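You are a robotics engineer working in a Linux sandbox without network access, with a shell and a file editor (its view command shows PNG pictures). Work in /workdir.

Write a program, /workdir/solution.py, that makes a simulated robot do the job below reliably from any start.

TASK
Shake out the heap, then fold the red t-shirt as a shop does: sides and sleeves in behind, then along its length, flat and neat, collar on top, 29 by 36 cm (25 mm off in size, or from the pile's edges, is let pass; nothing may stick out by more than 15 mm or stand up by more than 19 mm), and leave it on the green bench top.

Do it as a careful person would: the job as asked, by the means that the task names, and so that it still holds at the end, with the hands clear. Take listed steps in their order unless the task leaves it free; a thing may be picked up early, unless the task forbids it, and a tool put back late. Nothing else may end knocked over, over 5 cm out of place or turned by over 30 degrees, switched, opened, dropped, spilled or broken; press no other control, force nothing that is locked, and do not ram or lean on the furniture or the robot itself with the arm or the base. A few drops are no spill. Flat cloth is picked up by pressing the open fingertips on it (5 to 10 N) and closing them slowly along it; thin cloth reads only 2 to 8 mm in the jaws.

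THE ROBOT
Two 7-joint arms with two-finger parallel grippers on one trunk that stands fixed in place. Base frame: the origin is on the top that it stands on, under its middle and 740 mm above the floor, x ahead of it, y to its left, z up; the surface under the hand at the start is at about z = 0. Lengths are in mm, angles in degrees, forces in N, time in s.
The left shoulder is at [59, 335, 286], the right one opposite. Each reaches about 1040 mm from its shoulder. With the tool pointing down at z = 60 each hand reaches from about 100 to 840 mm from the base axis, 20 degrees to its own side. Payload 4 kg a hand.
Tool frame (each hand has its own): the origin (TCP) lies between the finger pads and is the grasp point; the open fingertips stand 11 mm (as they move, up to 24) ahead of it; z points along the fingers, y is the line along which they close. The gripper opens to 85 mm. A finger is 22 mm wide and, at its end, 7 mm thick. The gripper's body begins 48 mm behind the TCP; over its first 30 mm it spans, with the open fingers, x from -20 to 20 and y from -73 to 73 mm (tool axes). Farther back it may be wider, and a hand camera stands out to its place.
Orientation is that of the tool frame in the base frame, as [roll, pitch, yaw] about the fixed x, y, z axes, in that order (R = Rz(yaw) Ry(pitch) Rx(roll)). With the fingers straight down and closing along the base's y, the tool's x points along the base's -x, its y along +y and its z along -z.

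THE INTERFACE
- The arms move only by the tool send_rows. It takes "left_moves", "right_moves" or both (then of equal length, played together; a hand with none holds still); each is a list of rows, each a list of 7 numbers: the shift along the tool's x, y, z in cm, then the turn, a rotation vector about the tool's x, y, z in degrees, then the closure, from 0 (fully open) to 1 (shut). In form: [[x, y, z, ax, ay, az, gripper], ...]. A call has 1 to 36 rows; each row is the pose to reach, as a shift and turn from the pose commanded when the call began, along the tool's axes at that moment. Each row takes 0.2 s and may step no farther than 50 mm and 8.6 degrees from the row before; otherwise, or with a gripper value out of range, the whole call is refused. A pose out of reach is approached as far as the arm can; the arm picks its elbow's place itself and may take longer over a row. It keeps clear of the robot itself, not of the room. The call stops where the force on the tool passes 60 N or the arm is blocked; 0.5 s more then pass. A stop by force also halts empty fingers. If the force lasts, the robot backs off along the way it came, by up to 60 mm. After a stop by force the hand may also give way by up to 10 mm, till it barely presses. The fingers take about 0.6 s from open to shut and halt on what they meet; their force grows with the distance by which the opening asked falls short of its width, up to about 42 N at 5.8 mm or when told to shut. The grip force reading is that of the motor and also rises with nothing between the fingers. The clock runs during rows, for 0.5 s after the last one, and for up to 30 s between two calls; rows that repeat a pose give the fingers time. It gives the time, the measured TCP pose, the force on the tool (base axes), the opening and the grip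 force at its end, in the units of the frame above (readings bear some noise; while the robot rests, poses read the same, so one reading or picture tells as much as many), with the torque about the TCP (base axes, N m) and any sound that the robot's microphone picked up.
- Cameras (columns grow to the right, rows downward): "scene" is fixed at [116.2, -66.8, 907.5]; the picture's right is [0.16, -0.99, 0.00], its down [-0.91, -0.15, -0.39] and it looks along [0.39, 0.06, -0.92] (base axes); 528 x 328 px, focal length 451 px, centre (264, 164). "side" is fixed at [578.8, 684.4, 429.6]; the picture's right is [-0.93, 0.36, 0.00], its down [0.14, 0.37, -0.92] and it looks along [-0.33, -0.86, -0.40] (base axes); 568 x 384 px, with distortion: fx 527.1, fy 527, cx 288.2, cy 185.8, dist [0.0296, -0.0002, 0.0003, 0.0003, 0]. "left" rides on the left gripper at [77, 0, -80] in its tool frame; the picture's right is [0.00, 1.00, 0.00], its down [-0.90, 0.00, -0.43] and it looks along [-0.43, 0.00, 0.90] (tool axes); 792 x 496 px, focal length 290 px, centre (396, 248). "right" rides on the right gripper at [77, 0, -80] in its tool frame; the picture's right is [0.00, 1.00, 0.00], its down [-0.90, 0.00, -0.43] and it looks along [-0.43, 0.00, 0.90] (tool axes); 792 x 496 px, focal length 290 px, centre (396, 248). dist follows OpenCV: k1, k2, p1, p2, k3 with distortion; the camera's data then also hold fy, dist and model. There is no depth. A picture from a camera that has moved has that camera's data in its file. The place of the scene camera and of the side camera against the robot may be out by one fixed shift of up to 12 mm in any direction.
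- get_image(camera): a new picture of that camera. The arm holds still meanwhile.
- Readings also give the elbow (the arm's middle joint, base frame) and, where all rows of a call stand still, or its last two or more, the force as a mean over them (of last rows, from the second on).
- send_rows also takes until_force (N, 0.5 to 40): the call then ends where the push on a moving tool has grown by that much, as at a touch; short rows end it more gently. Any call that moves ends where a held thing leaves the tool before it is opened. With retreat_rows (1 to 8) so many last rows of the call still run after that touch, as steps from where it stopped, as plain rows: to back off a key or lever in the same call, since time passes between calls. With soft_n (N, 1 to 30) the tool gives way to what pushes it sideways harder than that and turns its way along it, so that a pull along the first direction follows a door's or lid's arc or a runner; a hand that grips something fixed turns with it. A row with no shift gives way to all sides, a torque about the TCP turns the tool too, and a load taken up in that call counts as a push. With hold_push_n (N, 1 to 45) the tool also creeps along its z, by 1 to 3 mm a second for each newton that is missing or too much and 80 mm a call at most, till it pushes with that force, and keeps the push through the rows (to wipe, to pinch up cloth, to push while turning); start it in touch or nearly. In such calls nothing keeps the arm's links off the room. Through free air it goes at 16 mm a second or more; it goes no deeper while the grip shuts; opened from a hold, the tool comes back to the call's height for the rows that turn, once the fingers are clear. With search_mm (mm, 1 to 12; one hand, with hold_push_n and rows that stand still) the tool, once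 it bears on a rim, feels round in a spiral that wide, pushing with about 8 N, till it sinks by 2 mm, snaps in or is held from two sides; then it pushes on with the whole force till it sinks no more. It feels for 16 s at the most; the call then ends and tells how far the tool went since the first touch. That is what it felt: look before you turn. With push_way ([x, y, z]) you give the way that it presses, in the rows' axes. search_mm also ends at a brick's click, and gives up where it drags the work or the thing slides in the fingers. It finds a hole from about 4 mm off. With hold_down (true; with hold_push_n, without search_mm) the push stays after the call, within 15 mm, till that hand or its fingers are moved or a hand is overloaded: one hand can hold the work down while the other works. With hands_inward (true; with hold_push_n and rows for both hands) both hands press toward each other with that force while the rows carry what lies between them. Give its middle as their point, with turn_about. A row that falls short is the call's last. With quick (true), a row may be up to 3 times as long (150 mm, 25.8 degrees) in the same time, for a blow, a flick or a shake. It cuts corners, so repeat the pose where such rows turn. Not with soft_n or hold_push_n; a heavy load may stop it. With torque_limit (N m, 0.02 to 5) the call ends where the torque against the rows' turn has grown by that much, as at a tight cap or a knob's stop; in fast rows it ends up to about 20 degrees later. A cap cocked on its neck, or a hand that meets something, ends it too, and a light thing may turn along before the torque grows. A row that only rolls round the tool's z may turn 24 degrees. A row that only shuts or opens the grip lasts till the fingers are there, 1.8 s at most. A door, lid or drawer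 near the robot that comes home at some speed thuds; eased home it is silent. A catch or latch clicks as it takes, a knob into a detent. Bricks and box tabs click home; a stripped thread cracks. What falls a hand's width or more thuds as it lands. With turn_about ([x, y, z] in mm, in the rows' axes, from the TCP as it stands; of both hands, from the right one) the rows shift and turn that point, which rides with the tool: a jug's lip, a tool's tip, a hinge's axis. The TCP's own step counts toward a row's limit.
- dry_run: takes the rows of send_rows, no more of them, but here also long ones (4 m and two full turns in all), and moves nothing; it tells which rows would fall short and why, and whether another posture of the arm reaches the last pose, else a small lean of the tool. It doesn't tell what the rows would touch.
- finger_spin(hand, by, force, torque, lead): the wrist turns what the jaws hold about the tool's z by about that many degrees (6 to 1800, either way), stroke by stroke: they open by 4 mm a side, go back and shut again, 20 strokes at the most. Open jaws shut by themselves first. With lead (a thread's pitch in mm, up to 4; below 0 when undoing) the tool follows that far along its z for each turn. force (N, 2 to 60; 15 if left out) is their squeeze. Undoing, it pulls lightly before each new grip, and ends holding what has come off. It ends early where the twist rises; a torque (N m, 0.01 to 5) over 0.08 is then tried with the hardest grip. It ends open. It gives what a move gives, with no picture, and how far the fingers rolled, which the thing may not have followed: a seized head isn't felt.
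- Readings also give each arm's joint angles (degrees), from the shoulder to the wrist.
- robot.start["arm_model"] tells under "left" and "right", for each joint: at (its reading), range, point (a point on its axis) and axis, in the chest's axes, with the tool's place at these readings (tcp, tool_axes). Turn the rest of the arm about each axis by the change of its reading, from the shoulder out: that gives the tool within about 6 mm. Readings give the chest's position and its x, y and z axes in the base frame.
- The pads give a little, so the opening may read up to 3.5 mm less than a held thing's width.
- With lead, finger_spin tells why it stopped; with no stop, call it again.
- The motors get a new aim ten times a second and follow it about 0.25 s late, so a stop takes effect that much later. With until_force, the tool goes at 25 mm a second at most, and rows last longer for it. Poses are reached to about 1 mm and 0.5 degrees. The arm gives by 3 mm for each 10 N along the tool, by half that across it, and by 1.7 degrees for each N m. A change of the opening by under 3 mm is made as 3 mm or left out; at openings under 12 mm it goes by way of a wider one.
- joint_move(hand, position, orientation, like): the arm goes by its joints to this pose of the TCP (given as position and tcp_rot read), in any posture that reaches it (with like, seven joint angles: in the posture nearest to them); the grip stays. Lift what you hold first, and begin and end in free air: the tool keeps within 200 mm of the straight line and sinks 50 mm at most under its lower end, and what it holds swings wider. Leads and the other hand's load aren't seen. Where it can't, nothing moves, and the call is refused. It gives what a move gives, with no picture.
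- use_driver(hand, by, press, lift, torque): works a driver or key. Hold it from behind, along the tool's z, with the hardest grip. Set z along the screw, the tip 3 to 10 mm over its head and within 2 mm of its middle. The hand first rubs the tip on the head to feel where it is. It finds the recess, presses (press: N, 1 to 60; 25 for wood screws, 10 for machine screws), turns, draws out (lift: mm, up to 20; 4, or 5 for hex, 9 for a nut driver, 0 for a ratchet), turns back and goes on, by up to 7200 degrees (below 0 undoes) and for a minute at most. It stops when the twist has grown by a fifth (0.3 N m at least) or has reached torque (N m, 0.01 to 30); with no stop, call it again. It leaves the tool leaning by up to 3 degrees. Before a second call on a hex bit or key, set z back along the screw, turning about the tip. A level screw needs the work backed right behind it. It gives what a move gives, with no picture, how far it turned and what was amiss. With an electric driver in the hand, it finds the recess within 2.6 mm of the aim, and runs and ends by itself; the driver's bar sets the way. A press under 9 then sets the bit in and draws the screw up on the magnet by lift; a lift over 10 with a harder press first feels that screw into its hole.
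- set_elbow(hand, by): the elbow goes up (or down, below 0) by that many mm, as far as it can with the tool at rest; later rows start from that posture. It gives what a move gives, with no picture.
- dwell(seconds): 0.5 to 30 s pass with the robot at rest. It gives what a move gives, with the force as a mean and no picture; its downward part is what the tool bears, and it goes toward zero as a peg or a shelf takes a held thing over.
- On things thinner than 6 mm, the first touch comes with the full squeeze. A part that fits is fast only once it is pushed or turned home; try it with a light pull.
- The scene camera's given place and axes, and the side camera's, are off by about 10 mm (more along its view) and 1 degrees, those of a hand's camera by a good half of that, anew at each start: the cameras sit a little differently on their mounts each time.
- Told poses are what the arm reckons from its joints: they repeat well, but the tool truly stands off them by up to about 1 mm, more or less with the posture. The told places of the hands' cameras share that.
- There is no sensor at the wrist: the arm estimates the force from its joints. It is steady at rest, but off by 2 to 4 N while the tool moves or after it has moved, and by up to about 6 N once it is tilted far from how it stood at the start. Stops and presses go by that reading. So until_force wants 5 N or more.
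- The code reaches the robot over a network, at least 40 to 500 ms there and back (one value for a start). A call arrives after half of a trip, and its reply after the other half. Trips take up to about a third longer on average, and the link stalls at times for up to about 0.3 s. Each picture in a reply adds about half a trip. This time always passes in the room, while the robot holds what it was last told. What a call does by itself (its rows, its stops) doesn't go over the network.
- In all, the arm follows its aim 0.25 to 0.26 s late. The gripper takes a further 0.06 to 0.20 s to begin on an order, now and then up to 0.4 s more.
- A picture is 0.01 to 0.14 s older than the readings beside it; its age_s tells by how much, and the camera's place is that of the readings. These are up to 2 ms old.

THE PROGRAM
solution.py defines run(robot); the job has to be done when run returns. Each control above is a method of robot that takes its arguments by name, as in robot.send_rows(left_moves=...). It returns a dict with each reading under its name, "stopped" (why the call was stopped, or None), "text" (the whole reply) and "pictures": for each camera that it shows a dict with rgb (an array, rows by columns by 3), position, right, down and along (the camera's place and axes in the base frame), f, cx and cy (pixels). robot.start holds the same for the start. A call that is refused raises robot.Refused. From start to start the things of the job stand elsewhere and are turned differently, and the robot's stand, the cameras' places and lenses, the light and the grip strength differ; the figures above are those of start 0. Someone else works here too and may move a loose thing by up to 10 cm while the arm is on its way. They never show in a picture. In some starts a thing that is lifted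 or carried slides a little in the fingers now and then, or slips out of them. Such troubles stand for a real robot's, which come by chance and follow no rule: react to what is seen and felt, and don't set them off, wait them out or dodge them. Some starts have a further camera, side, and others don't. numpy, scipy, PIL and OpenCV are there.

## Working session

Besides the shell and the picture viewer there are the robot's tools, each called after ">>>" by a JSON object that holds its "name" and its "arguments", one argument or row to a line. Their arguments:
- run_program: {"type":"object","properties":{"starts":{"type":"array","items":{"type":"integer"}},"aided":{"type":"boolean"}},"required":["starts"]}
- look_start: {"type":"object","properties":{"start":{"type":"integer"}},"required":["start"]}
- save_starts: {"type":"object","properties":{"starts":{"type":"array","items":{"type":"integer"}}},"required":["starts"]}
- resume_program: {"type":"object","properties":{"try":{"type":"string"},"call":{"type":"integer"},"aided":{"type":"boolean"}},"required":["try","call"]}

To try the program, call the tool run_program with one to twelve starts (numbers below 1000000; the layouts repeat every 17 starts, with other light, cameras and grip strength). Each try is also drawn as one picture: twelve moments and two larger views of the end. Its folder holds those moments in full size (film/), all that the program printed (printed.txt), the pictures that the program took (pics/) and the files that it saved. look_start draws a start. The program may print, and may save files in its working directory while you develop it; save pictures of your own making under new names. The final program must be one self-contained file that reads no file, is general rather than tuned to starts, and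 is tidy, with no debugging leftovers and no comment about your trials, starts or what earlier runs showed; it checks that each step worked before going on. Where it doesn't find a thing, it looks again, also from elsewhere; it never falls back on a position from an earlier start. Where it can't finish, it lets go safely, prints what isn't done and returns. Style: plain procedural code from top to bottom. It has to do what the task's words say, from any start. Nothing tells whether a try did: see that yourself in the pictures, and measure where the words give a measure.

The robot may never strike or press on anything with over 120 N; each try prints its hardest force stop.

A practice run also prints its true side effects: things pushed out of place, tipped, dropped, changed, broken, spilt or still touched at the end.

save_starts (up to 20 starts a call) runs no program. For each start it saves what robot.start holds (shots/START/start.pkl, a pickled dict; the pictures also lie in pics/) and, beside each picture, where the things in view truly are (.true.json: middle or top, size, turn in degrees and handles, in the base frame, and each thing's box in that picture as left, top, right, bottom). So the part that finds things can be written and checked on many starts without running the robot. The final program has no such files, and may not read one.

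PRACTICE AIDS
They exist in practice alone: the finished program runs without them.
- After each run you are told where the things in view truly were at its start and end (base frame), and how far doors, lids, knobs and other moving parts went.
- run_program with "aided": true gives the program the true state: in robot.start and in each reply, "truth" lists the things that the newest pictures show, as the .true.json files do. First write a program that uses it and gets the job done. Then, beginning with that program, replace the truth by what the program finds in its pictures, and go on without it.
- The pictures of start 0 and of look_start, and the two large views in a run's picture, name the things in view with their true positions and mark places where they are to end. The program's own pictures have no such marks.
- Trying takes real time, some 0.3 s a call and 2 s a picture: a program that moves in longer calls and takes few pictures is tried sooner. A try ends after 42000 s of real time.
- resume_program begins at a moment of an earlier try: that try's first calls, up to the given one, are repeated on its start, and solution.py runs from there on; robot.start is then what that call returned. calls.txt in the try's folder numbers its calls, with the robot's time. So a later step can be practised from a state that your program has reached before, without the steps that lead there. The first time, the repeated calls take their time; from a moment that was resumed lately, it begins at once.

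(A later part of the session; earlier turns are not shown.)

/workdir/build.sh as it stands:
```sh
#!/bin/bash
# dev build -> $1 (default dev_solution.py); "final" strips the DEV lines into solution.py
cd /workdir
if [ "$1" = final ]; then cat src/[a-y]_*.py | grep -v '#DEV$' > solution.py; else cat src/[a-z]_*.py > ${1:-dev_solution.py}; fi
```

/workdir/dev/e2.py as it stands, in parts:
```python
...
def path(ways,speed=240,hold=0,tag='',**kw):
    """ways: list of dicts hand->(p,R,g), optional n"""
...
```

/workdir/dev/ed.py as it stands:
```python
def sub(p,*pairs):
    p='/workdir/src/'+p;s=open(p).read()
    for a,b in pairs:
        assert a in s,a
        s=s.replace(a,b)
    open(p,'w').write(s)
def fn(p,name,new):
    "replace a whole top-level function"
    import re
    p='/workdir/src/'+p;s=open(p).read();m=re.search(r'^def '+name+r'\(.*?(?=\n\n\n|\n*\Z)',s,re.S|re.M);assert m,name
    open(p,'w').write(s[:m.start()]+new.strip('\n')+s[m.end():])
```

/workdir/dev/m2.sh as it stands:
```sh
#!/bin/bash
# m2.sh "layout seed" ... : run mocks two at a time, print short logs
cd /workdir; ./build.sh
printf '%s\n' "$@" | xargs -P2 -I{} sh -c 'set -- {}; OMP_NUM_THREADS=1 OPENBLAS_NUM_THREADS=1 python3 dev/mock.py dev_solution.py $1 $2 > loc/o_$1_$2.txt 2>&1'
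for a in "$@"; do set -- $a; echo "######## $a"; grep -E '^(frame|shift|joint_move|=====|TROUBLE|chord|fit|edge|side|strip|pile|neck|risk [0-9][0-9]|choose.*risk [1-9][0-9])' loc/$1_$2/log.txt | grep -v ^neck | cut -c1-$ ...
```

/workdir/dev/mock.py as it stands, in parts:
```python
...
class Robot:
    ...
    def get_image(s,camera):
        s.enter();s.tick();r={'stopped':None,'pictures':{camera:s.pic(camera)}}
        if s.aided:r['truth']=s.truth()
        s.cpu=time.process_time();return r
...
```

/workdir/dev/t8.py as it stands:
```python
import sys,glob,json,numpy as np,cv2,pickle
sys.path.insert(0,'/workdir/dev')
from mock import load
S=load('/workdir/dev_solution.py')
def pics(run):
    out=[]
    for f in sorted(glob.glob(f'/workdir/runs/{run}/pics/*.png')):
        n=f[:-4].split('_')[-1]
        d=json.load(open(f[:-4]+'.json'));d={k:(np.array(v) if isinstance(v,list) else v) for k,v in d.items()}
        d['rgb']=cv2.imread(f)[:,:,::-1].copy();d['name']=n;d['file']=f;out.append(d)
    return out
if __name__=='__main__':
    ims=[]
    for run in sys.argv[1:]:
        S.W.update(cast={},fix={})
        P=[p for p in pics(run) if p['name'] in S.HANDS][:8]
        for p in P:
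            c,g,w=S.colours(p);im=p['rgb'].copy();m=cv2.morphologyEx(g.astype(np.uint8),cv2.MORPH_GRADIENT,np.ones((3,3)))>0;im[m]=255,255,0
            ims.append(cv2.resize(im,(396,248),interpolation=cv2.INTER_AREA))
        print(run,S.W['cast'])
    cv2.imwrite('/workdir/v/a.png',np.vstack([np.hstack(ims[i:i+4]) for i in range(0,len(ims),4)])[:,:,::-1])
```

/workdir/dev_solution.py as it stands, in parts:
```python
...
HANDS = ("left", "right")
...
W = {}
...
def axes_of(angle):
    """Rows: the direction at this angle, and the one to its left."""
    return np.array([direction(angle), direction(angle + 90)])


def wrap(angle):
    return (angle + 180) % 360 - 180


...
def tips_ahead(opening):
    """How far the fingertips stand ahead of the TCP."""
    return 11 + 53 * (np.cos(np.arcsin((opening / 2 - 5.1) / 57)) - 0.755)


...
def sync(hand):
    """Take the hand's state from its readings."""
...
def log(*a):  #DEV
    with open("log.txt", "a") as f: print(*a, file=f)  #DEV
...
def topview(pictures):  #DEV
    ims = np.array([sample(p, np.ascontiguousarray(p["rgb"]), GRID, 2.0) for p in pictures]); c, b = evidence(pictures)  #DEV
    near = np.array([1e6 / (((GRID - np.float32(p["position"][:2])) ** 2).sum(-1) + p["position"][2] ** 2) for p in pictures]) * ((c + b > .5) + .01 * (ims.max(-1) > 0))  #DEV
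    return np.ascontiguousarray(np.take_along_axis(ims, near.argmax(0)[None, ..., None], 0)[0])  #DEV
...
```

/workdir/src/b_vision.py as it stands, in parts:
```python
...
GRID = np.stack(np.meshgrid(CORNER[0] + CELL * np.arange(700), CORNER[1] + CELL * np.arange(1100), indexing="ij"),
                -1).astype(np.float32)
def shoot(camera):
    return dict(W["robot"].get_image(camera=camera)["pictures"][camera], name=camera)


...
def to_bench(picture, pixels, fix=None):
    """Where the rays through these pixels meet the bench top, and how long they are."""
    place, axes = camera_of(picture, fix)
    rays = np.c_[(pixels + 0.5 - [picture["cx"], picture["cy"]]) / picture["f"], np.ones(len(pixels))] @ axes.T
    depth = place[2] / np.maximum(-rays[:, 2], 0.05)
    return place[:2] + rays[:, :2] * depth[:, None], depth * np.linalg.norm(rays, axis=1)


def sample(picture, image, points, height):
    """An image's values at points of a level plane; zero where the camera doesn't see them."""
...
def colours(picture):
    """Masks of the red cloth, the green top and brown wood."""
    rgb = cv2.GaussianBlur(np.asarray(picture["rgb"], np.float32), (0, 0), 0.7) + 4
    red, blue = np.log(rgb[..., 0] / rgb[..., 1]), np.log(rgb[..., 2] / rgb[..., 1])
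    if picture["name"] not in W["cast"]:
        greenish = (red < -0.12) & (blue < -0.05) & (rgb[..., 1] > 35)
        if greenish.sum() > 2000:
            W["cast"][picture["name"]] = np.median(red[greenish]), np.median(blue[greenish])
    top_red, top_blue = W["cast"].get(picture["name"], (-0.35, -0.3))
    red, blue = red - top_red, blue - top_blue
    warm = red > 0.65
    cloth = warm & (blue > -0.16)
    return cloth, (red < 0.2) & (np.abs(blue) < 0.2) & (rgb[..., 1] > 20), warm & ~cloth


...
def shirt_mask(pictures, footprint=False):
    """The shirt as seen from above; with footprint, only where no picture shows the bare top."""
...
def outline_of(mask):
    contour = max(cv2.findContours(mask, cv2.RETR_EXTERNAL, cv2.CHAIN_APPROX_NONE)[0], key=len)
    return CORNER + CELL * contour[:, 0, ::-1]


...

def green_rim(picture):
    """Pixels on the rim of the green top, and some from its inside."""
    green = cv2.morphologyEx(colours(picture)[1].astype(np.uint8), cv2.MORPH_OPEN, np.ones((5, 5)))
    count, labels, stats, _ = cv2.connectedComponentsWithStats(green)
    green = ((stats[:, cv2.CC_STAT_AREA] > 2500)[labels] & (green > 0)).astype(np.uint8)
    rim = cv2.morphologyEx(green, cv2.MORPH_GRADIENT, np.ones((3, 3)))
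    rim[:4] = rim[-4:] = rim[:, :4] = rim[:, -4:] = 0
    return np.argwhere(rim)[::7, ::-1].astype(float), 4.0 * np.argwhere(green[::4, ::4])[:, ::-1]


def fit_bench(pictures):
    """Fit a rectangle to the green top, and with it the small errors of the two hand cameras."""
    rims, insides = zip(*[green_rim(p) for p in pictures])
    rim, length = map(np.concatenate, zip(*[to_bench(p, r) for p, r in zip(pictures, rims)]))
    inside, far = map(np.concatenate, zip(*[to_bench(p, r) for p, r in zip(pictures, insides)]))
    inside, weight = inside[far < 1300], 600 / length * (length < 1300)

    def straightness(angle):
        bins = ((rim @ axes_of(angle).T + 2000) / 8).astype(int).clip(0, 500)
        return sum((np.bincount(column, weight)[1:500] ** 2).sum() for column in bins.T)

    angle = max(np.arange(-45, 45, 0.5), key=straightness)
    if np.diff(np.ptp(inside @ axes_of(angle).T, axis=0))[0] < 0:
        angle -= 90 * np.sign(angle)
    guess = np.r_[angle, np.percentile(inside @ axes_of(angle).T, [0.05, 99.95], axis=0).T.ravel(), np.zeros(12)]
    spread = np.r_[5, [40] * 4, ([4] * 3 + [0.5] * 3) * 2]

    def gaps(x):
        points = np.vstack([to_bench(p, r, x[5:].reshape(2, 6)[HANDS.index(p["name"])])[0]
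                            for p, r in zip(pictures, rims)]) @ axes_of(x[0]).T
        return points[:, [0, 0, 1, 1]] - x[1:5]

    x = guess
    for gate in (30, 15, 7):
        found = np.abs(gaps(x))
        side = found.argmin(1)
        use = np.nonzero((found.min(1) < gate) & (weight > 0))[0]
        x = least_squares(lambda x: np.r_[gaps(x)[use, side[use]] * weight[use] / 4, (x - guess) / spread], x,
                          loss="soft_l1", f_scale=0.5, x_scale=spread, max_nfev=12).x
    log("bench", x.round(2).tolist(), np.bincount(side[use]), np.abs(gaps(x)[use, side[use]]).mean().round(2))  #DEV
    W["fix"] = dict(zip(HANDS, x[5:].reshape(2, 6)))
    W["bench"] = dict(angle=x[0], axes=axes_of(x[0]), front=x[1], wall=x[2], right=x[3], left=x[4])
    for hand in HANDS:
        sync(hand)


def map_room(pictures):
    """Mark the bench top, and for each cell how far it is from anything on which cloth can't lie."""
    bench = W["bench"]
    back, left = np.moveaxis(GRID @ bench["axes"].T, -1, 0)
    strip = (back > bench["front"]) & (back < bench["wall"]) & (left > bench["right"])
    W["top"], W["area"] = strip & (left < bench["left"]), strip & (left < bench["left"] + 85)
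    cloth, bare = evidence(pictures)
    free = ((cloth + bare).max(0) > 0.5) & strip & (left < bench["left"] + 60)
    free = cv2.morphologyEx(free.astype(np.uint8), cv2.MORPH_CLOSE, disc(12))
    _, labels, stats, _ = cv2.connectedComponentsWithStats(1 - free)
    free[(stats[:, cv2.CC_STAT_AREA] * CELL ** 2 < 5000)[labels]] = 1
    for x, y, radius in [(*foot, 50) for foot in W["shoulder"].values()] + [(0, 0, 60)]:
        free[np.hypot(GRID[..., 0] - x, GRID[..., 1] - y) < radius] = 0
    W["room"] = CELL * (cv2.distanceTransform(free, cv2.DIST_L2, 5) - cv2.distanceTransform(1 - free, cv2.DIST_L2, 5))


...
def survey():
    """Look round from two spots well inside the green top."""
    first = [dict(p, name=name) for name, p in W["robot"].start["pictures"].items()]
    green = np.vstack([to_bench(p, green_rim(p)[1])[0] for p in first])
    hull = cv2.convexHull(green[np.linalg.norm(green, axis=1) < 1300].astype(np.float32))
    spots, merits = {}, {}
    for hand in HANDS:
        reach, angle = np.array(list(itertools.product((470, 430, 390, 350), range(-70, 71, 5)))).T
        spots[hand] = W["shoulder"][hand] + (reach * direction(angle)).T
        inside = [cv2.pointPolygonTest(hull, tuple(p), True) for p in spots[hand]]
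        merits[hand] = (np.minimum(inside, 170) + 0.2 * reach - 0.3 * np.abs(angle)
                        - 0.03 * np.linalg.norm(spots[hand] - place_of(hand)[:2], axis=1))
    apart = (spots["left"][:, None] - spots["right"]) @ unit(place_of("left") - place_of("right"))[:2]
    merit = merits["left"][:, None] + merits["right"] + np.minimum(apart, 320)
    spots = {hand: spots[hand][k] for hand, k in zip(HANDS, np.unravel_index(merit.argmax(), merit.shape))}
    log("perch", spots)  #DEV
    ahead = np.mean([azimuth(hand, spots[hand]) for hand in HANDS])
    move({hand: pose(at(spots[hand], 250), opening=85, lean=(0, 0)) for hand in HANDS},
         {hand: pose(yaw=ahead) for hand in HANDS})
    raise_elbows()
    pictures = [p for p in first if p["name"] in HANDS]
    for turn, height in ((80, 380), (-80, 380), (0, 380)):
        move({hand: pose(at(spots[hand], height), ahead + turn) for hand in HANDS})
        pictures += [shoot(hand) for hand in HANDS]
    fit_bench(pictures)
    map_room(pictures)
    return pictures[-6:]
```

View /workdir/v/a.png

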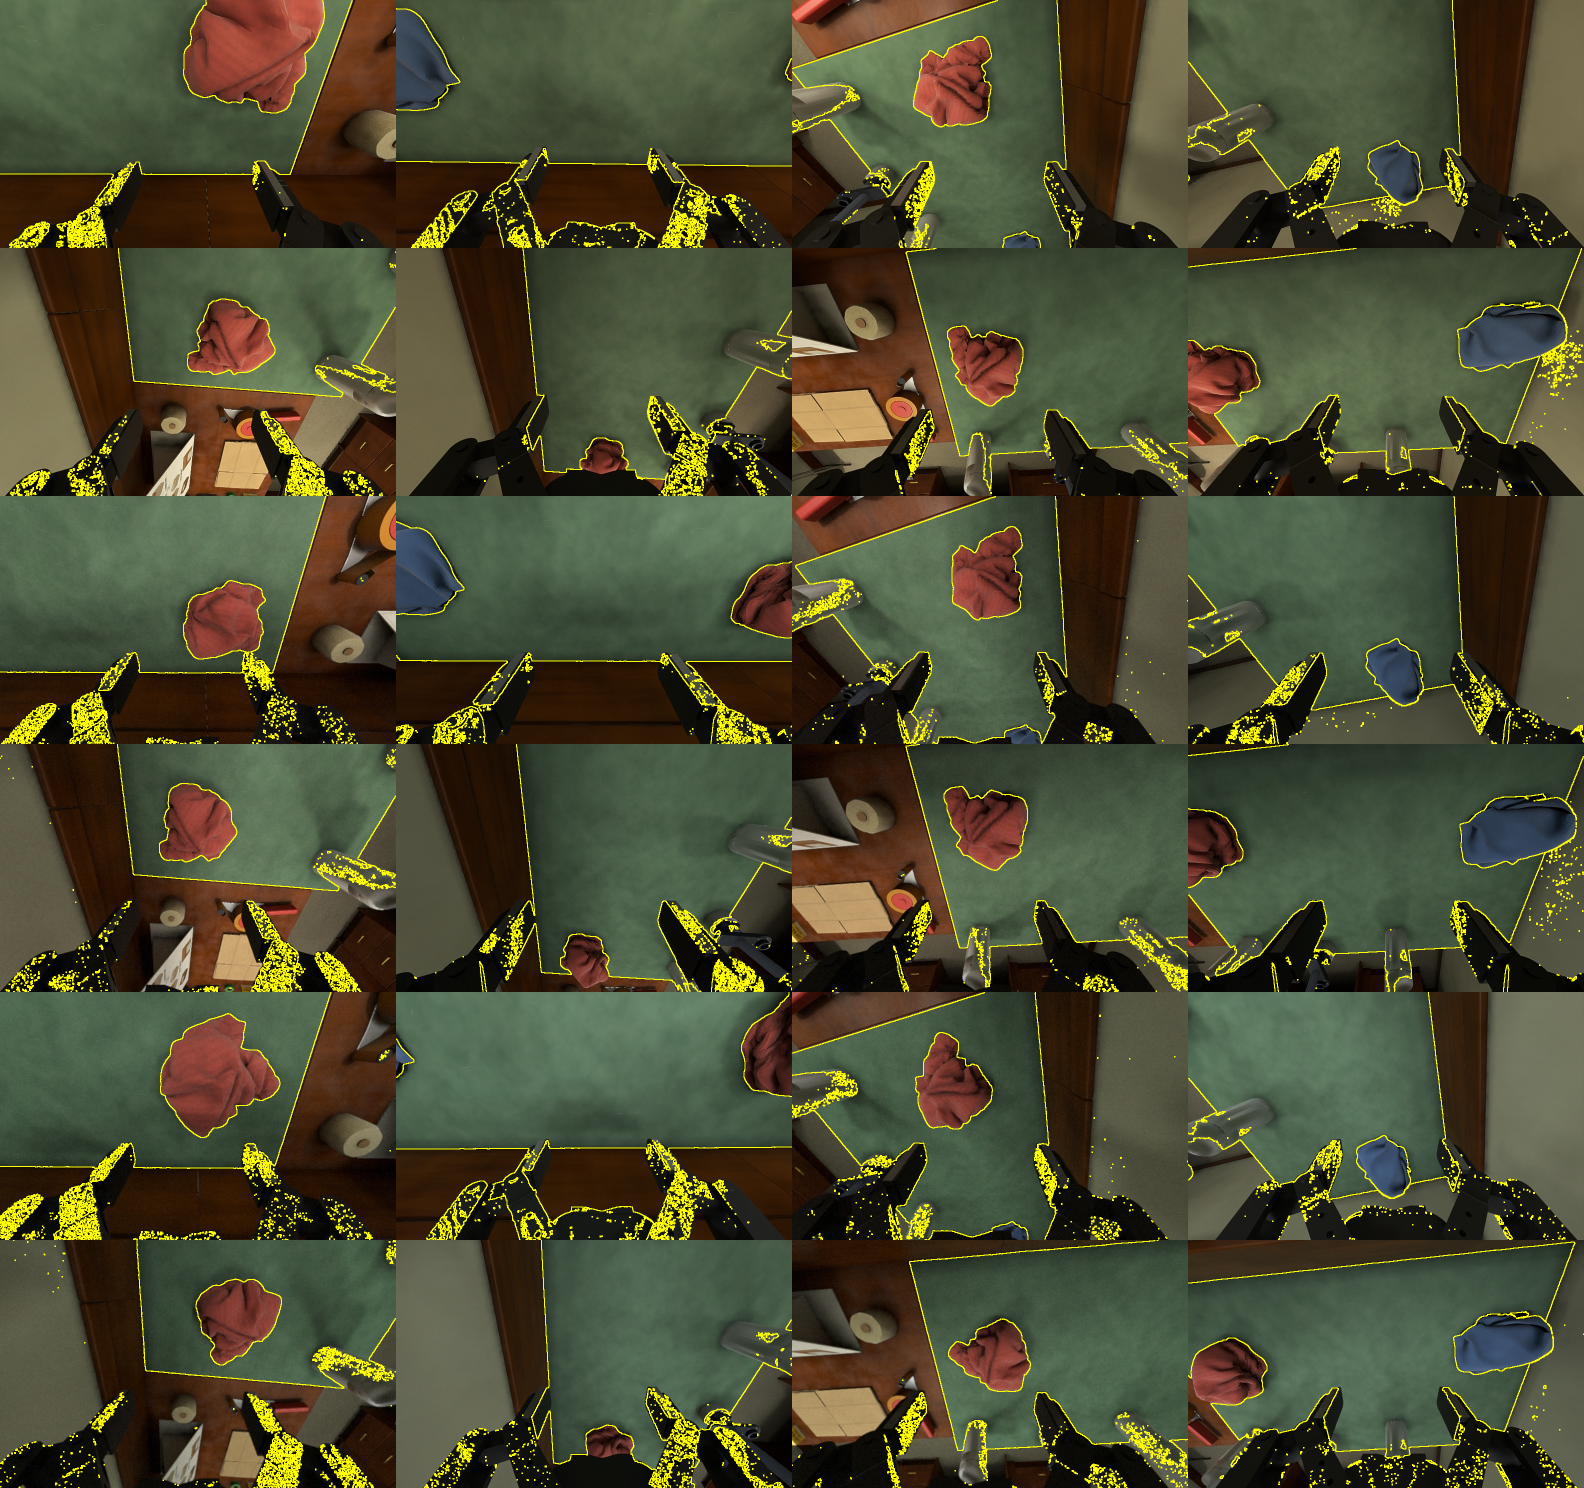

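```bash
cd /workdir && cat > /tmp/f.py <<'EOF'
import sys; sys.path.insert(0,'/workdir/dev')
from t8 import *
P=[p for r in (0,2,5,9,11,16) for p in pics(f'008_start{r}') if p['name'] in S.HANDS]
print(sorted(set(round(float(p['f'])) for p in P)), P[0].keys())
m=np.percentile([p['rgb'].max(-1) for p in P],85,axis=0);im=cv2.cvtColor(np.uint8(np.clip(m*2,0,255)),cv2.COLOR_GRAY2BGR)
def proj(pts,f=290):
    d=np.array(pts,float)-[77,0,-80];w=d@[-.4315,0,.9021];return np.c_[396+f*d[:,1]/w,248+f*(d@[-.9021,0,-.4315])/w]
def polys(w):
    t=S.tips_ahead(w)
    for s in (1,-1):
        for a in ([(x,s*(w/2+y),z) for x,y,z in [(-13,-3,t+3),(13,-3,t+3),(13,10,t+3),(-13,-3,-25),(22,30,-28),(22,0,-28)]],[(x,s*y,z) for x,y,z in [(-20,w/2,-20),(22,w/2+32,-25),(22,80,-50),(-22,0,-44),(22,0,-60)]]):
            yield cv2.convexHull(proj(a).astype(np.int32))
for p in polys(85):cv2.polylines(im,[p],True,(0,255,255))
cv2.imwrite('/workdir/v/a.png',im)
EOF
python3 /tmp/f.py; ls runs/007_start9/pics | grep png | tr '\n' ' '
```

```text
[290] dict_keys(['position', 'right', 'down', 'along', 'f', 'cx', 'cy', 'age_s', 'rgb', 'name', 'file'])
000_left.png 000_right.png 000_scene.png 000_side.png 010_side.png 011_right.png 013_side.png 014_right.png 017_right.png 019_right.png 025_side.png 026_left.png 028_side.png 029_left.png 032_left.png 034_left.png 041_scene.png 042_side.png 043_left.png 044_right.png 048_scene.png 049_side.png 050_left.png 051_right.png 054_left.png 055_right.png 057_left.png 058_right.png 062_left.png 063_right.png 065_left.png 066_right.png 070_left.png 071_right.png 074_left.png 075_right.png 077_scene.png 078_side.png 079_left.png 080_right.png 
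```

View /workdir/v/a.png

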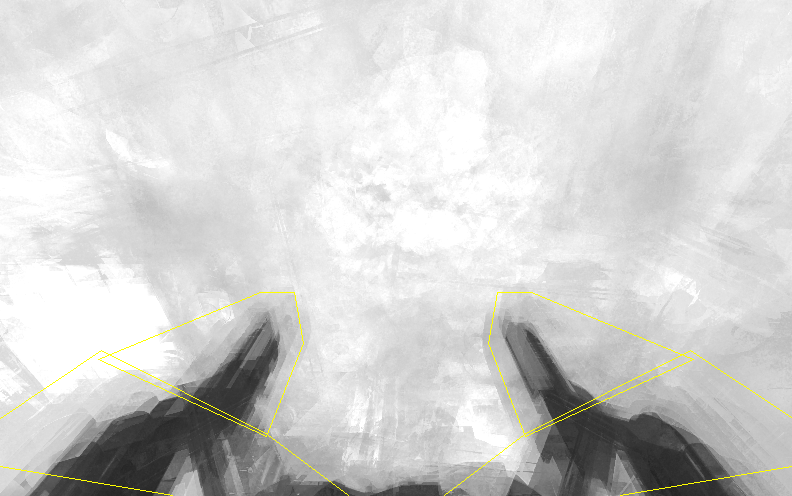

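```bash
cd /workdir && cat > /tmp/e.py <<'EOF'
import sys; sys.path.insert(0,'/workdir/dev')
from ed import *
sub('b_vision.py',
 ('''    return dict(W["robot"].get_image(camera=camera)["pictures"][camera], name=camera)
''','''    return labelled(W["robot"].get_image(camera=camera)["pictures"][camera], camera)


def labelled(picture, camera):
    """A picture with its camera's name and the pixels that the hand's own fingers leave free."""
    free = np.ones(np.shape(picture["rgb"])[:2], np.uint8)
    if camera in HANDS:
        half, tips = W["state"][camera][4] / 2, tips_ahead(W["state"][camera][4]) + 4
        for side in (1, -1):
            finger = np.array([(-14, half - 5, tips), (-14, half + 11, tips), (14, half - 5, tips - 10),
                               (16, half + 27, -24), (22, half + 60, -50), (40, half - 12, -40)]) * [1, side, 1]
            seen = (finger - [77, 0, -80]) @ np.array([[0, 1, 0], [-0.902, 0, -0.431], [-0.431, 0, 0.902]]).T
            pixels = [picture["cx"], picture["cy"]] + picture["f"] * seen[:, :2] / seen[:, 2:]
            cv2.fillConvexPoly(free, cv2.convexHull(pixels.astype(np.int32)), 0)
        free[int(picture["cy"] + 0.74 * picture["f"]):] = 0
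    return dict(picture, name=camera, free=free > 0)
'''),
 ('greenish = (red < -0.12) & (blue < -0.05) & (rgb[..., 1] > 35)','greenish = (red < -0.1) & (blue < -0.05) & (rgb[..., 1] > 35) & picture["free"]'),
 ('''    warm = red > 0.65
    cloth = warm & (blue > -0.16)
    return cloth, (red < 0.2) & (np.abs(blue) < 0.2) & (rgb[..., 1] > 20), warm & ~cloth
''','''    warm = (red > 0.65) & picture["free"]
    cloth = warm & (blue > -0.16)
    return cloth, (red < 0.14) & (np.abs(blue) < 0.16) & (rgb[..., 1] > 20) & picture["free"], warm & ~cloth
'''),
 ('first = [dict(p, name=name) for','first = [labelled(p, name) for'))
fn('b_vision.py','green_rim','''
def green_rim(picture):
    """Pixels on the rim of the green top, a step outward from each, and some pixels from its inside."""
    green = cv2.morphologyEx(colours(picture)[1].astype(np.uint8), cv2.MORPH_OPEN, np.ones((7, 7)))
    count, labels, stats, _ = cv2.connectedComponentsWithStats(green)
    green = ((stats[:, cv2.CC_STAT_AREA] > 5000)[labels] & (green > 0)).astype(np.uint8)
    rim = cv2.morphologyEx(green, cv2.MORPH_GRADIENT, np.ones((3, 3)))
    rim &= cv2.erode(picture["free"].astype(np.uint8), np.ones((13, 13)), borderValue=0)
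    rows, columns = [index[::5] for index in np.nonzero(rim)]
    slope = np.gradient(cv2.GaussianBlur(green.astype(np.float32), (0, 0), 4))
    along = np.c_[slope[0][rows, columns], -slope[1][rows, columns]]
    along /= np.maximum(np.linalg.norm(along, axis=1, keepdims=True), 1e-9)
    return np.c_[columns, rows].astype(float), along, 4.0 * np.argwhere(green[::4, ::4])[:, ::-1]
''')
sub('b_vision.py',('a step outward from each','the rim\'s direction at each'),('green_rim(p)[1])[0]','green_rim(p)[2])[0]'))
fn('b_vision.py','fit_bench','''
def fit_bench(pictures):
    """Fit a rectangle to the green top, and with it the small errors of the two hand cameras."""
    rims, alongs, _ = zip(*[green_rim(p) for p in pictures])
    rim, length = map(np.concatenate, zip(*[to_bench(p, r) for p, r in zip(pictures, rims)]))
    step = np.vstack([to_bench(p, r + a)[0] for p, r, a in zip(pictures, rims, alongs)]) - rim
    outward, weight = np.degrees(np.arctan2(step[:, 0], -step[:, 1])), 600 / length * (length < 1400)

    def edges(angle):
        """The places of the front, back, right and left edges if the top is turned so, and the votes for them."""
        found = []
        for axis, facing in ((0, 180), (0, 0), (1, -90), (1, 90)):
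            bins = ((rim @ axes_of(angle)[axis] + 2000) / 5).astype(int).clip(0, 800)
            votes = np.bincount(bins, (np.abs(wrap(outward - angle - facing)) < 10) * (weight > 0), 801)
            votes = np.convolve(votes[:800], [1, 2, 3, 3, 3, 2, 1], "same")
            found.append((5 * votes.argmax() - 1997.5, votes.max()))
        return np.array(found).T

    angle = max(np.arange(-45, 45, 1.0), key=lambda angle: edges(angle)[1].sum())
    if np.diff(edges(angle)[0]) @ [1, 0, -1] > 0:
        angle -= 90 * np.sign(angle)
    guess = np.r_[angle, edges(angle)[0], np.zeros(12)]
    spread = np.r_[5, [40] * 4, ([4] * 3 + [0.5] * 3) * 2]
    side = np.abs(wrap(outward[:, None] - angle - [180, 0, -90, 90])).argmin(1)
    weight *= np.abs((outward - angle + 45) % 90 - 45) < 12

    def gaps(x):
        points = np.vstack([to_bench(p, r, x[5:].reshape(2, 6)[HANDS.index(p["name"])])[0]
                            for p, r in zip(pictures, rims)]) @ axes_of(x[0]).T
        return points[np.arange(len(side)), side // 2] - x[1 + side]

    x = guess
    for gate in (25, 12, 6):
        trust = weight * (np.abs(gaps(x)) * weight < gate) / 4
        x = least_squares(lambda x: np.r_[gaps(x) * trust, (x - guess) / spread], x,
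                          loss="soft_l1", f_scale=0.5, x_scale=spread, max_nfev=12).x
    log("bench", x.round(2).tolist(), np.bincount(side[trust > 0]), np.abs(gaps(x)[trust > 0]).mean().round(2))  #DEV
    W["fix"] = dict(zip(HANDS, x[5:].reshape(2, 6)))
    W["bench"] = dict(angle=x[0], axes=axes_of(x[0]), front=x[1], wall=x[2], right=x[3], left=x[4])
    for hand in HANDS:
        sync(hand)
''')
EOF
python3 /tmp/e.py; ./build.sh; cat > dev/t9.py <<'EOF'
import sys,time; sys.path.insert(0,'/workdir/dev')
from t8 import *
ims=[]
S.log=lambda *a:print(*a) if a[0] in('bench','frame') else None;S.sync=lambda h:None
for run in sys.argv[1:]:
    S.W.clear();S.W.update(cast={},fix={},state={h:np.array([0,0,0,0,85.]) for h in S.HANDS},shoulder={'left':np.array([60,330.]),'right':np.array([60,-330.])},reply={'clock':0})
    P=[S.labelled(p,p['name']) for p in pics(run) if p['name'] in S.HANDS][:8]
    t=time.process_time();S.fit_bench(P);S.map_room(P);print(round(time.process_time()-t,1),'s')
    im=S.topview(P);im[np.abs(S.W['room'])<2.1]=255,255,0;im[cv2.morphologyEx(S.W['top'].astype(np.uint8),cv2.MORPH_GRADIENT,np.ones((2,2)))>0]=0,255,255
    cv2.polylines(im,[np.int32((S.outline_of(S.shirt_mask(P[-6:],True))-S.CORNER)[:,::-1]/2)],True,(255,255,255))
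    ims.append(im[120:620,80:880][::-1,::-1])
p=P[-1];im=p['rgb'].copy();im[~p['free']]//=2;im[~p['free'],2]+=60;cv2.imwrite('/workdir/v/b.png',im[:,:,::-1])
ims+=[ims[0]*0]*(len(ims)%2)
cv2.imwrite('/workdir/v/a.png',np.vstack([np.hstack(ims[i:i+2]) for i in range(0,len(ims),2)])[:,:,::-1])
EOF
python3 dev/t9.py 008_start{0,2,5,9,11,16}
```

```text
bench [0.06, -43.81, 741.63, -842.43, 441.42, 0.38, -4.63, 5.69, 0.47, 0.02, -0.18, -3.48, 2.59, -5.86, 0.03, -0.19, -0.72] [ 453 1002  192  784] 1.1
0.9 s
bench [-0.28, -45.8, 742.27, -839.69, 444.74, 7.76, -1.75, -2.64, -0.01, -0.45, 0.16, -1.82, 3.18, 19.18, 0.47, -0.12, 0.11] [409 948 185 787] 1.19
0.7 s
bench [-0.03, -47.18, 740.4, -792.66, 494.18, -2.32, 5.55, -4.26, -0.11, 0.16, 0.09, 5.83, -0.36, 0.59, 0.32, 0.57, -0.15] [457 904 179 672] 1.14
0.8 s
bench [0.11, -44.31, 739.69, -890.04, 392.28, -1.6, 6.85, -2.93, -0.51, 0.21, 0.15, -5.91, 2.54, 1.78, -0.3, -0.68, -0.19] [404 770 178 808] 1.23
0.8 s
bench [-0.02, -44.59, 742.09, -841.5, 443.77, 7.2, 2.01, -1.78, 0.38, -0.37, 0.08, 2.48, -6.34, -8.74, 0.02, -0.56, -0.01] [431 675 186 868] 1.18
0.8 s
bench [-0.07, -96.54, 690.67, -840.26, 444.7, 6.52, 2.41, 2.12, 0.12, 0.39, -0.65, -4.05, 2.86, -18.22, 0.05, 0.11, 0.27] [ 374 1438  189  713] 1.06
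1.0 s
```

View /workdir/v/a.png

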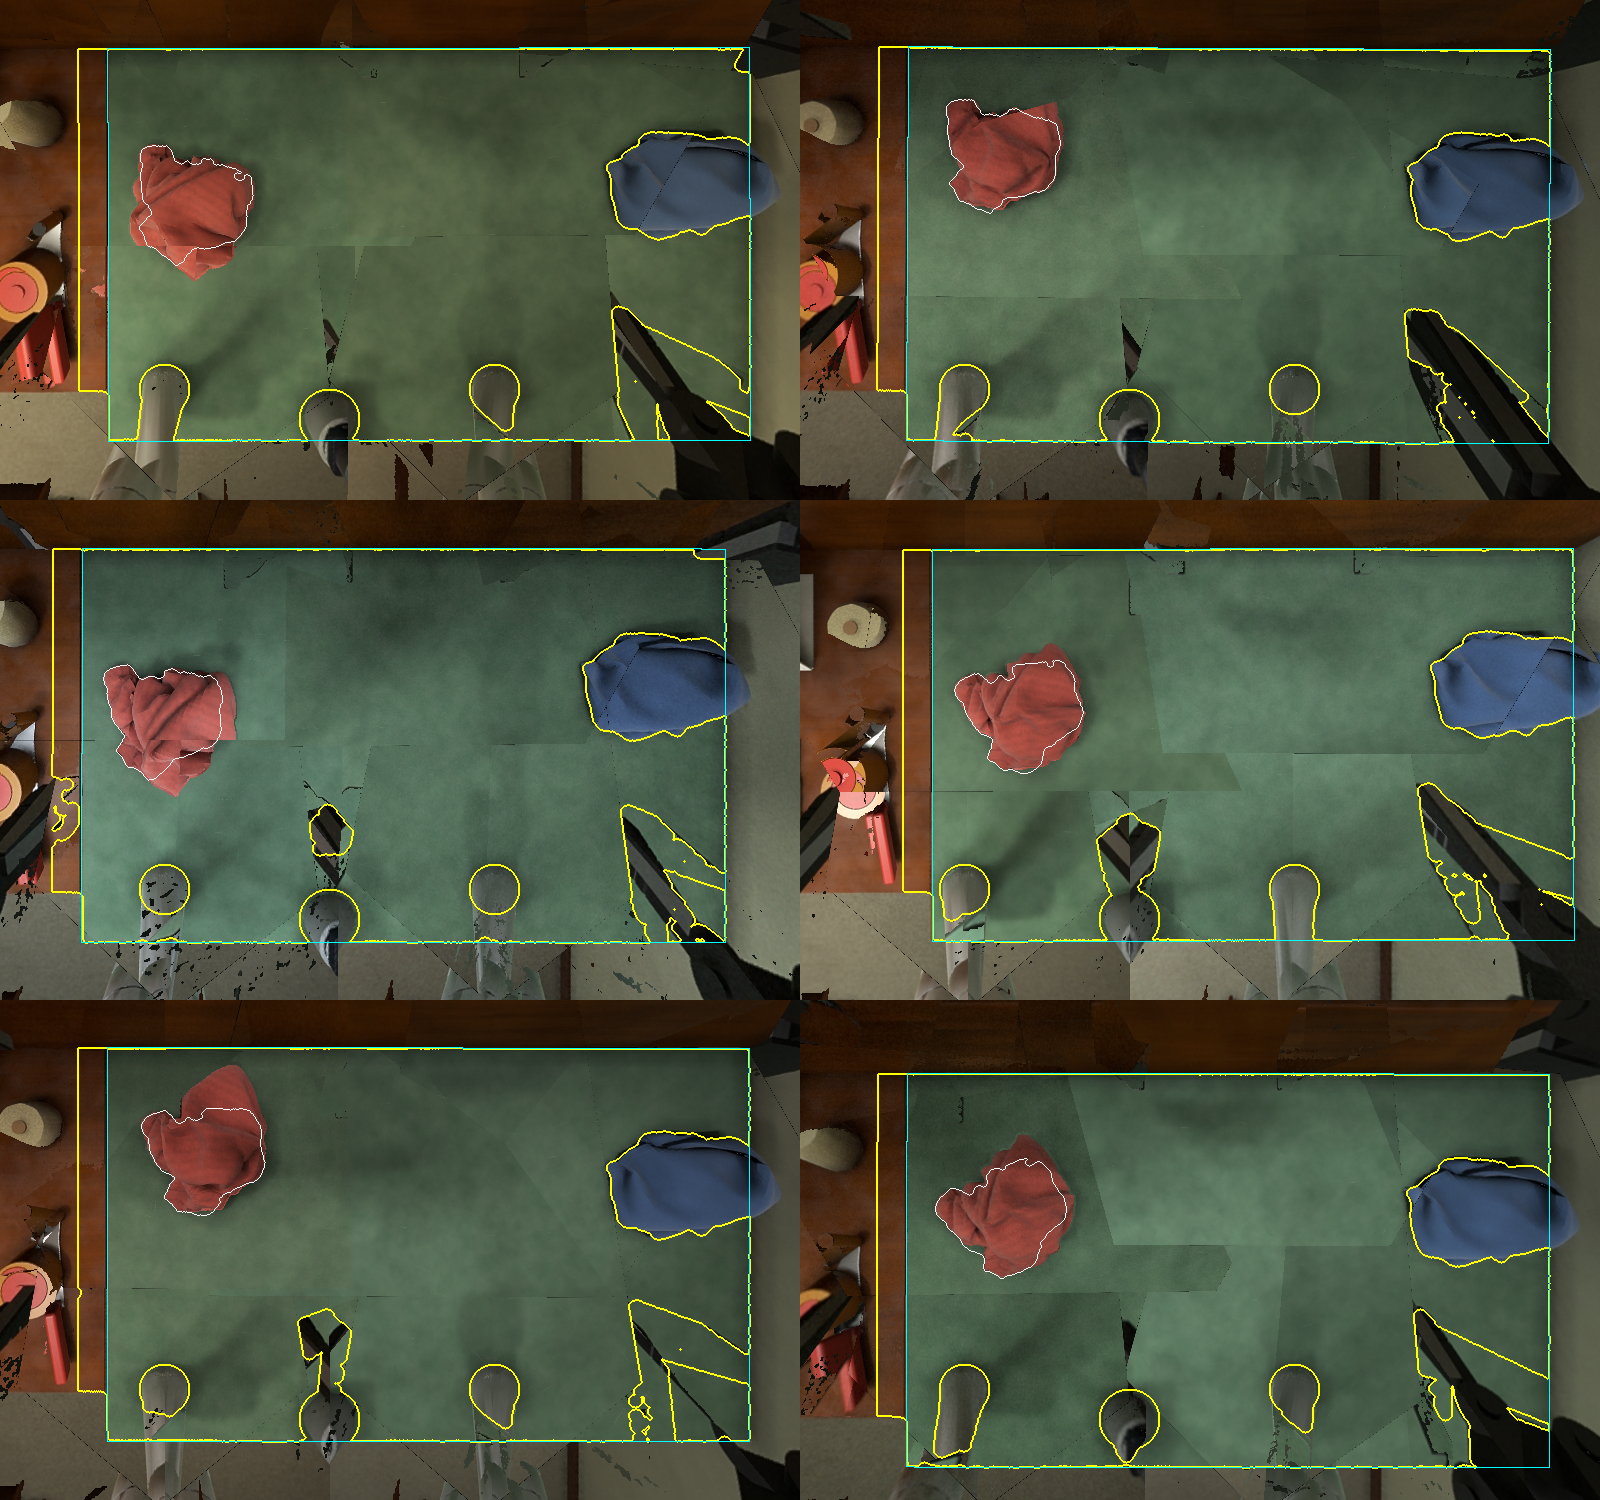

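```bash
cd /workdir && cat > /tmp/e.py <<'EOF'
import sys; sys.path.insert(0,'/workdir/dev')
from ed import *
sub('b_vision.py',
 ('''    free = ((cloth + bare).max(0) > 0.5) & strip & (left < bench["left"] + 60)
''','''    seen = np.max([sample(p, p["free"].astype(np.float32), GRID, 2.0) for p in pictures], axis=0) > 0.5
    free = (((cloth + bare).max(0) > 0.5) | W["top"] & ~seen) & strip & (left < bench["left"] + 60)
'''),
 ('([4] * 3 + [0.5] * 3) * 2','[4, 4, 9, 0.5, 0.5, 0.5] * 2'))
EOF
python3 /tmp/e.py; ./build.sh; sed -i 's/S.map_room(P);/S.map_room(P);S.plan_frame(1);S.plan_frame(-1);/' dev/t9.py; python3 dev/t9.py 008_start{0,2,5,9,11,16} | cut -c1-140; N=12 dev/m2.sh "11 3" "16 2"
```

```text
bench [0.06, -43.82, 741.63, -842.44, 441.42, 0.39, -4.62, 5.7, 0.47, 0.02, -0.18, -3.49, 2.59, -5.87, 0.03, -0.19, -0.72] [ 453 1002  192  
frame 1 {'cost': 25, 'origin': [194, -160], 'angle': 5, 'depth': 480}
frame -1 {'cost': 31, 'origin': [226, 80], 'angle': 0, 'depth': 470}
2.1 s
bench [-0.28, -45.81, 742.27, -839.68, 444.74, 7.75, -1.76, -2.65, -0.01, -0.45, 0.16, -1.82, 3.18, 19.19, 0.47, -0.12, 0.11] [409 948 185 7
frame 1 {'cost': 26, 'origin': [194, -160], 'angle': 5, 'depth': 480}
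frame -1 {'cost': 31, 'origin': [226, 80], 'angle': 0, 'depth': 470}
2.0 s
bench [-0.03, -47.26, 740.44, -792.72, 494.21, -2.32, 5.55, -4.33, -0.11, 0.16, 0.09, 5.82, -0.35, 0.53, 0.32, 0.57, -0.15] [457 904 179 672
frame 1 {'cost': 30, 'origin': [218, -100], 'angle': 0, 'depth': 480}
frame -1 {'cost': 28, 'origin': [218, 104], 'angle': 0, 'depth': 480}
1.9 s
bench [0.11, -44.32, 739.69, -890.04, 392.29, -1.6, 6.85, -2.95, -0.51, 0.21, 0.15, -5.91, 2.55, 1.79, -0.3, -0.68, -0.19] [404 770 178 808]
frame 1 {'cost': 24, 'origin': [178, -160], 'angle': 0, 'depth': 520}
frame -1 {'cost': 31, 'origin': [146, -172], 'angle': 0, 'depth': 550}
1.9 s
bench [-0.02, -44.64, 742.11, -841.54, 443.79, 7.18, 2.01, -1.82, 0.38, -0.36, 0.08, 2.48, -6.34, -8.79, 0.02, -0.55, -0.01] [431 675 186 86
frame 1 {'cost': 25, 'origin': [194, -160], 'angle': 5, 'depth': 480}
frame -1 {'cost': 31, 'origin': [218, 80], 'angle': 0, 'depth': 480}
2.0 s
bench [-0.07, -96.55, 690.67, -840.28, 444.7, 6.52, 2.41, 2.13, 0.12, 0.39, -0.65, -4.05, 2.86, -18.23, 0.05, 0.11, 0.27] [ 374 1438  189  7
frame 1 {'cost': 34, 'origin': [170, -160], 'angle': 0, 'depth': 480}
frame -1 {'cost': 43, 'origin': [146, -172], 'angle': 0, 'depth': 500}
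2.1 s
######## 11 3
frame 1 {'cost': 24, 'origin': [170, -172], 'angle': 5, 'depth': 500}
frame -1 {'cost': 31, 'origin': [146, -172], 'angle': 0, 'depth': 550}
===== heap 18.4
chord 419 True
chord 545 True
===== spread 99.5
fit [50, 571, -394] matched 1305 of 1395 edge 1512
side 1 1.0 0.0 turn -47
side -1 1.0 0.0 turn 155
===== hung 128.1
fit [356, 271, -556] matched 1415 of 1470 edge 1560
edge [30, -59] bow 14 share 0.96
clock 250 awake 185 compute 11.5 real 168
######## 16 2
frame 1 {'cost': 33, 'origin': [170, -160], 'angle': 0, 'depth': 470}
frame -1 {'cost': 39, 'origin': [146, -172], 'angle': 0, 'depth': 500}
===== heap 18.0
chord 512 True
chord 499 True
===== spread 99.1
fit [131, 534, 86] matched 1310 of 1310 edge 1446
side 1 1.0 0.0 turn -150
side -1 1.0 0.0 turn 42
===== hung 126.9
fit [184, 314, 231] matched 1525 of 1525 edge 1614
edge [21, -122] bow 38 share 1.0
clock 206 awake 133 compute 10.2 real 144
```

```bash
cd /workdir && ./build.sh solution.py && cp solution.py dev/wave1.py
```

```text
(no output)
```

>>> {"name": "run_program", "arguments": {
  "starts": [0,2,5,9,11,16],
  "aided": true
}}

```text
start 0: the program ran to its end; ended at 210 s after 78 calls; force stops 0; side effects: none; picture: runs/009_start0/film.png
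truly, at the start (base frame, mm): green bench top top [348.0, -199.0, 0.0], turned 90.0 degrees; red t-shirt middle [428.0, 259.0, 44.0], its own corners (two of the hem, then the upper outer ends) [[520.0, 236.0, 5.0], [411.0, 245.0, 2.0], [548.0, 353.0, 12.0], [472.0, 179.0, 1.0]], the middle of its top edge [335.0, 327.0, 4.0], 12% lying open
truly, at the end (base frame, mm): green bench top top [348.0, -199.0, 0.0], turned 90.0 degrees; red t-shirt middle [464.0, 126.0, 13.0], its own corners (two of the hem, then the upper outer ends) [[249.0, -109.0, 40.0], [321.0, 280.0, 9.0], [625.0, 261.0, 10.0], [580.0, -92.0, 1.0]], the middle of its top edge [514.0, 208.0, 2.0], 52% lying open; red tape gun middle [257.0, 569.0, 29.0], turned 10.0 degrees

start 2: the program ran to its end; ended at 107 s after 42 calls; force stops 0; side effects: none; picture: runs/009_start2/film.png
truly, at the start (base frame, mm): green bench top top [348.0, -199.0, 0.0], turned 90.0 degrees; red t-shirt middle [524.0, 241.0, 44.0], its own corners (two of the hem, then the upper outer ends) [[617.0, 224.0, 5.0], [508.0, 226.0, 2.0], [636.0, 343.0, 12.0], [573.0, 165.0, 1.0]], the middle of its top edge [426.0, 303.0, 4.0], 12% lying open
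truly, at the end (base frame, mm): green bench top top [348.0, -199.0, 0.0], turned 90.0 degrees; red t-shirt middle [443.0, 239.0, 30.0], its own corners (two of the hem, then the upper outer ends) [[539.0, 369.0, 14.0], [490.0, 315.0, 30.0], [477.0, 346.0, 38.0], [385.0, 288.0, 9.0]], the middle of its top edge [495.0, 261.0, 67.0], 18% lying open; red tape gun middle [257.0, 569.0, 29.0], turned 10.0 degrees; twine spool middle [588.0, 575.0, 39.0], turned 90.0 degrees; brown carton right top flap middle [318.0, 785.0, 4.0], turned to -0.0 degrees (shut 90.0, open 0.0); brown carton right wall middle [233.0, 785.0, 4.0], turned to 2.0 degrees (shut 90.0, open 0.0); brown carton back top flap middle [322.0, 820.0, 11.0], turned to 0.0 degrees (shut 90.0, open 0.0); blue shorts middle [475.0, -700.0, 33.0], its own corners (two of the hem, then the upper outer ends) [[520.0, -711.0, 1.0], [511.0, -581.0, 1.0], [407.0, -582.0, 6.0], [381.0, -731.0, 2.0]], the middle of its top edge [454.0, -625.0, 1.0], 18% lying open; brown carton back wall middle [233.0, 820.0, 11.0], turned to 178.0 degrees (shut 90.0, open 0.0); brown carton right bottom flap middle [148.0, 785.0, 4.0], turned to -0.0 degrees (shut 90.0, open 0.0)
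truly, parts that move: brown carton right top flap turns from 90 (shut) to 0 (open) degrees: -0 at the start, -0 to -0 on the way, -0 at the end; brown carton back top flap turns from 90 (shut) to 0 (open) degrees: 0 at the start, 0 to 0 on the way, 0 at the end; brown carton right wall turns from 90 (shut) to 0 (open) degrees: 2 at the start, 2 to 2 on the way, 2 at the end; brown carton back wall turns from 90 (shut) to 0 (open) degrees: 178 at the start, 178 to 178 on the way, 178 at the end; brown carton right bottom flap turns from 90 (shut) to 0 (open) degrees: -0 at the start, -0 to -0 on the way, -0 at the end

start 5: the program ran to its end; ended at 216 s after 85 calls; force stops 0; side effects: none; picture: runs/009_start5/film.png
truly, at the start (base frame, mm): green bench top top [348.0, -149.0, 0.0], turned 90.0 degrees; red t-shirt middle [405.0, 314.0, 44.0], its own corners (two of the hem, then the upper outer ends) [[500.0, 308.0, 5.0], [392.0, 296.0, 2.0], [505.0, 428.0, 12.0], [464.0, 243.0, 1.0]], the middle of its top edge [301.0, 363.0, 4.0], 12% lying open; twine spool middle [588.0, 625.0, 39.0], turned 90.0 degrees; red tape gun middle [257.0, 619.0, 29.0], turned 10.0 degrees
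truly, at the end (base frame, mm): green bench top top [348.0, -149.0, 0.0], turned 90.0 degrees; red t-shirt middle [406.0, 58.0, 6.0], its own corners (two of the hem, then the upper outer ends) [[591.0, 378.0, 5.0], [199.0, 388.0, 17.0], [403.0, -72.0, 10.0], [702.0, -113.0, 2.0]], the middle of its top edge [354.0, -253.0, 2.0], 73% lying open; red tape gun middle [257.0, 619.0, 29.0], turned 10.0 degrees; twine spool middle [588.0, 625.0, 39.0], turned 90.0 degrees; brown carton right bottom flap middle [148.0, 835.0, 4.0], turned to -0.0 degrees (shut 90.0, open 0.0); brown carton right top flap middle [318.0, 835.0, 4.0], turned to -0.0 degrees (shut 90.0, open 0.0)
truly, parts that move: brown carton right bottom flap turns from 90 (shut) to 0 (open) degrees: -0 at the start, -0 to -0 on the way, -0 at the end; brown carton back bottom flap turns from 90 (shut) to 0 (open) degrees: 0 at the start, 0 to 0 on the way, 0 at the end; brown carton right top flap turns from 90 (shut) to 0 (open) degrees: -0 at the start, -0 to -0 on the way, -0 at the end; brown carton back wall turns from 90 (shut) to 0 (open) degrees: 178 at the start, 178 to 178 on the way, 178 at the end; brown carton back top flap turns from 90 (shut) to 0 (open) degrees: 0 at the start, 0 to 0 on the way, 0 at the end

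start 9: the program ran to its end; ended at 216 s after 96 calls; force stops 0; side effects: none; picture: runs/009_start9/film.png
truly, at the start (base frame, mm): green bench top top [348.0, -249.0, 0.0], turned 90.0 degrees; red t-shirt middle [419.0, 195.0, 44.0], its own corners (two of the hem, then the upper outer ends) [[511.0, 216.0, 5.0], [411.0, 174.0, 2.0], [481.0, 333.0, 12.0], [496.0, 145.0, 1.0]], the middle of its top edge [305.0, 212.0, 4.0], 12% lying open
truly, at the end (base frame, mm): green bench top top [348.0, -249.0, 0.0], turned 90.0 degrees; red t-shirt middle [383.0, -266.0, 8.0], its own corners (two of the hem, then the upper outer ends) [[175.0, 78.0, 5.0], [597.0, 47.0, 2.0], [646.0, -462.0, 1.0], [303.0, -356.0, 30.0]], the middle of its top edge [406.0, -357.0, 9.0], 69% lying open

start 11: the program ran to its end; ended at 222 s after 100 calls; force stops 0; side effects: none; picture: runs/009_start11/film.png
truly, at the start (base frame, mm): green bench top top [348.0, -199.0, 0.0], turned 90.0 degrees; red t-shirt middle [526.0, 229.0, 44.0], its own corners (two of the hem, then the upper outer ends) [[620.0, 236.0, 4.0], [515.0, 209.0, 2.0], [608.0, 356.0, 12.0], [594.0, 167.0, 1.0]], the middle of its top edge [415.0, 262.0, 4.0], 12% lying open
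truly, at the end (base frame, mm): green bench top top [348.0, -199.0, 0.0], turned 90.0 degrees; red t-shirt middle [367.0, -140.0, 6.0], its own corners (two of the hem, then the upper outer ends) [[497.0, -215.0, 3.0], [261.0, -519.0, 28.0], [679.0, -260.0, 3.0], [185.0, 208.0, 10.0]], the middle of its top edge [516.0, 78.0, 2.0], 65% lying open; blue shorts middle [475.0, -700.0, 33.0], its own corners (two of the hem, then the upper outer ends) [[520.0, -711.0, 1.0], [511.0, -581.0, 1.0], [407.0, -582.0, 6.0], [381.0, -731.0, 2.0]], the middle of its top edge [454.0, -625.0, 1.0], 18% lying open; red tape gun middle [257.0, 569.0, 29.0], turned 10.0 degrees

start 16: the program ran to its end; ended at 212 s after 86 calls; force stops 0; side effects: none; picture: runs/009_start16/film.png
truly, at the start (base frame, mm): green bench top top [298.0, -199.0, 0.0], turned 90.0 degrees; red t-shirt middle [415.0, 226.0, 44.0], its own corners (two of the hem, then the upper outer ends) [[500.0, 268.0, 5.0], [412.0, 204.0, 2.0], [443.0, 375.0, 12.0], [501.0, 195.0, 1.0]], the middle of its top edge [300.0, 216.0, 4.0], 12% lying open
truly, at the end (base frame, mm): green bench top top [298.0, -199.0, 0.0], turned 90.0 degrees; red t-shirt middle [334.0, -237.0, 5.0], its own corners (two of the hem, then the upper outer ends) [[163.0, 145.0, 9.0], [511.0, 104.0, 15.0], [624.0, -425.0, 1.0], [343.0, -374.0, 10.0]], the middle of its top edge [287.0, -537.0, 2.0], 74% lying open; blue shorts middle [424.0, -701.0, 33.0], its own corners (two of the hem, then the upper outer ends) [[470.0, -711.0, 1.0], [461.0, -581.0, 1.0], [356.0, -582.0, 6.0], [331.0, -731.0, 2.0]], the middle of its top edge [404.0, -625.0, 1.0], 18% lying open
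```

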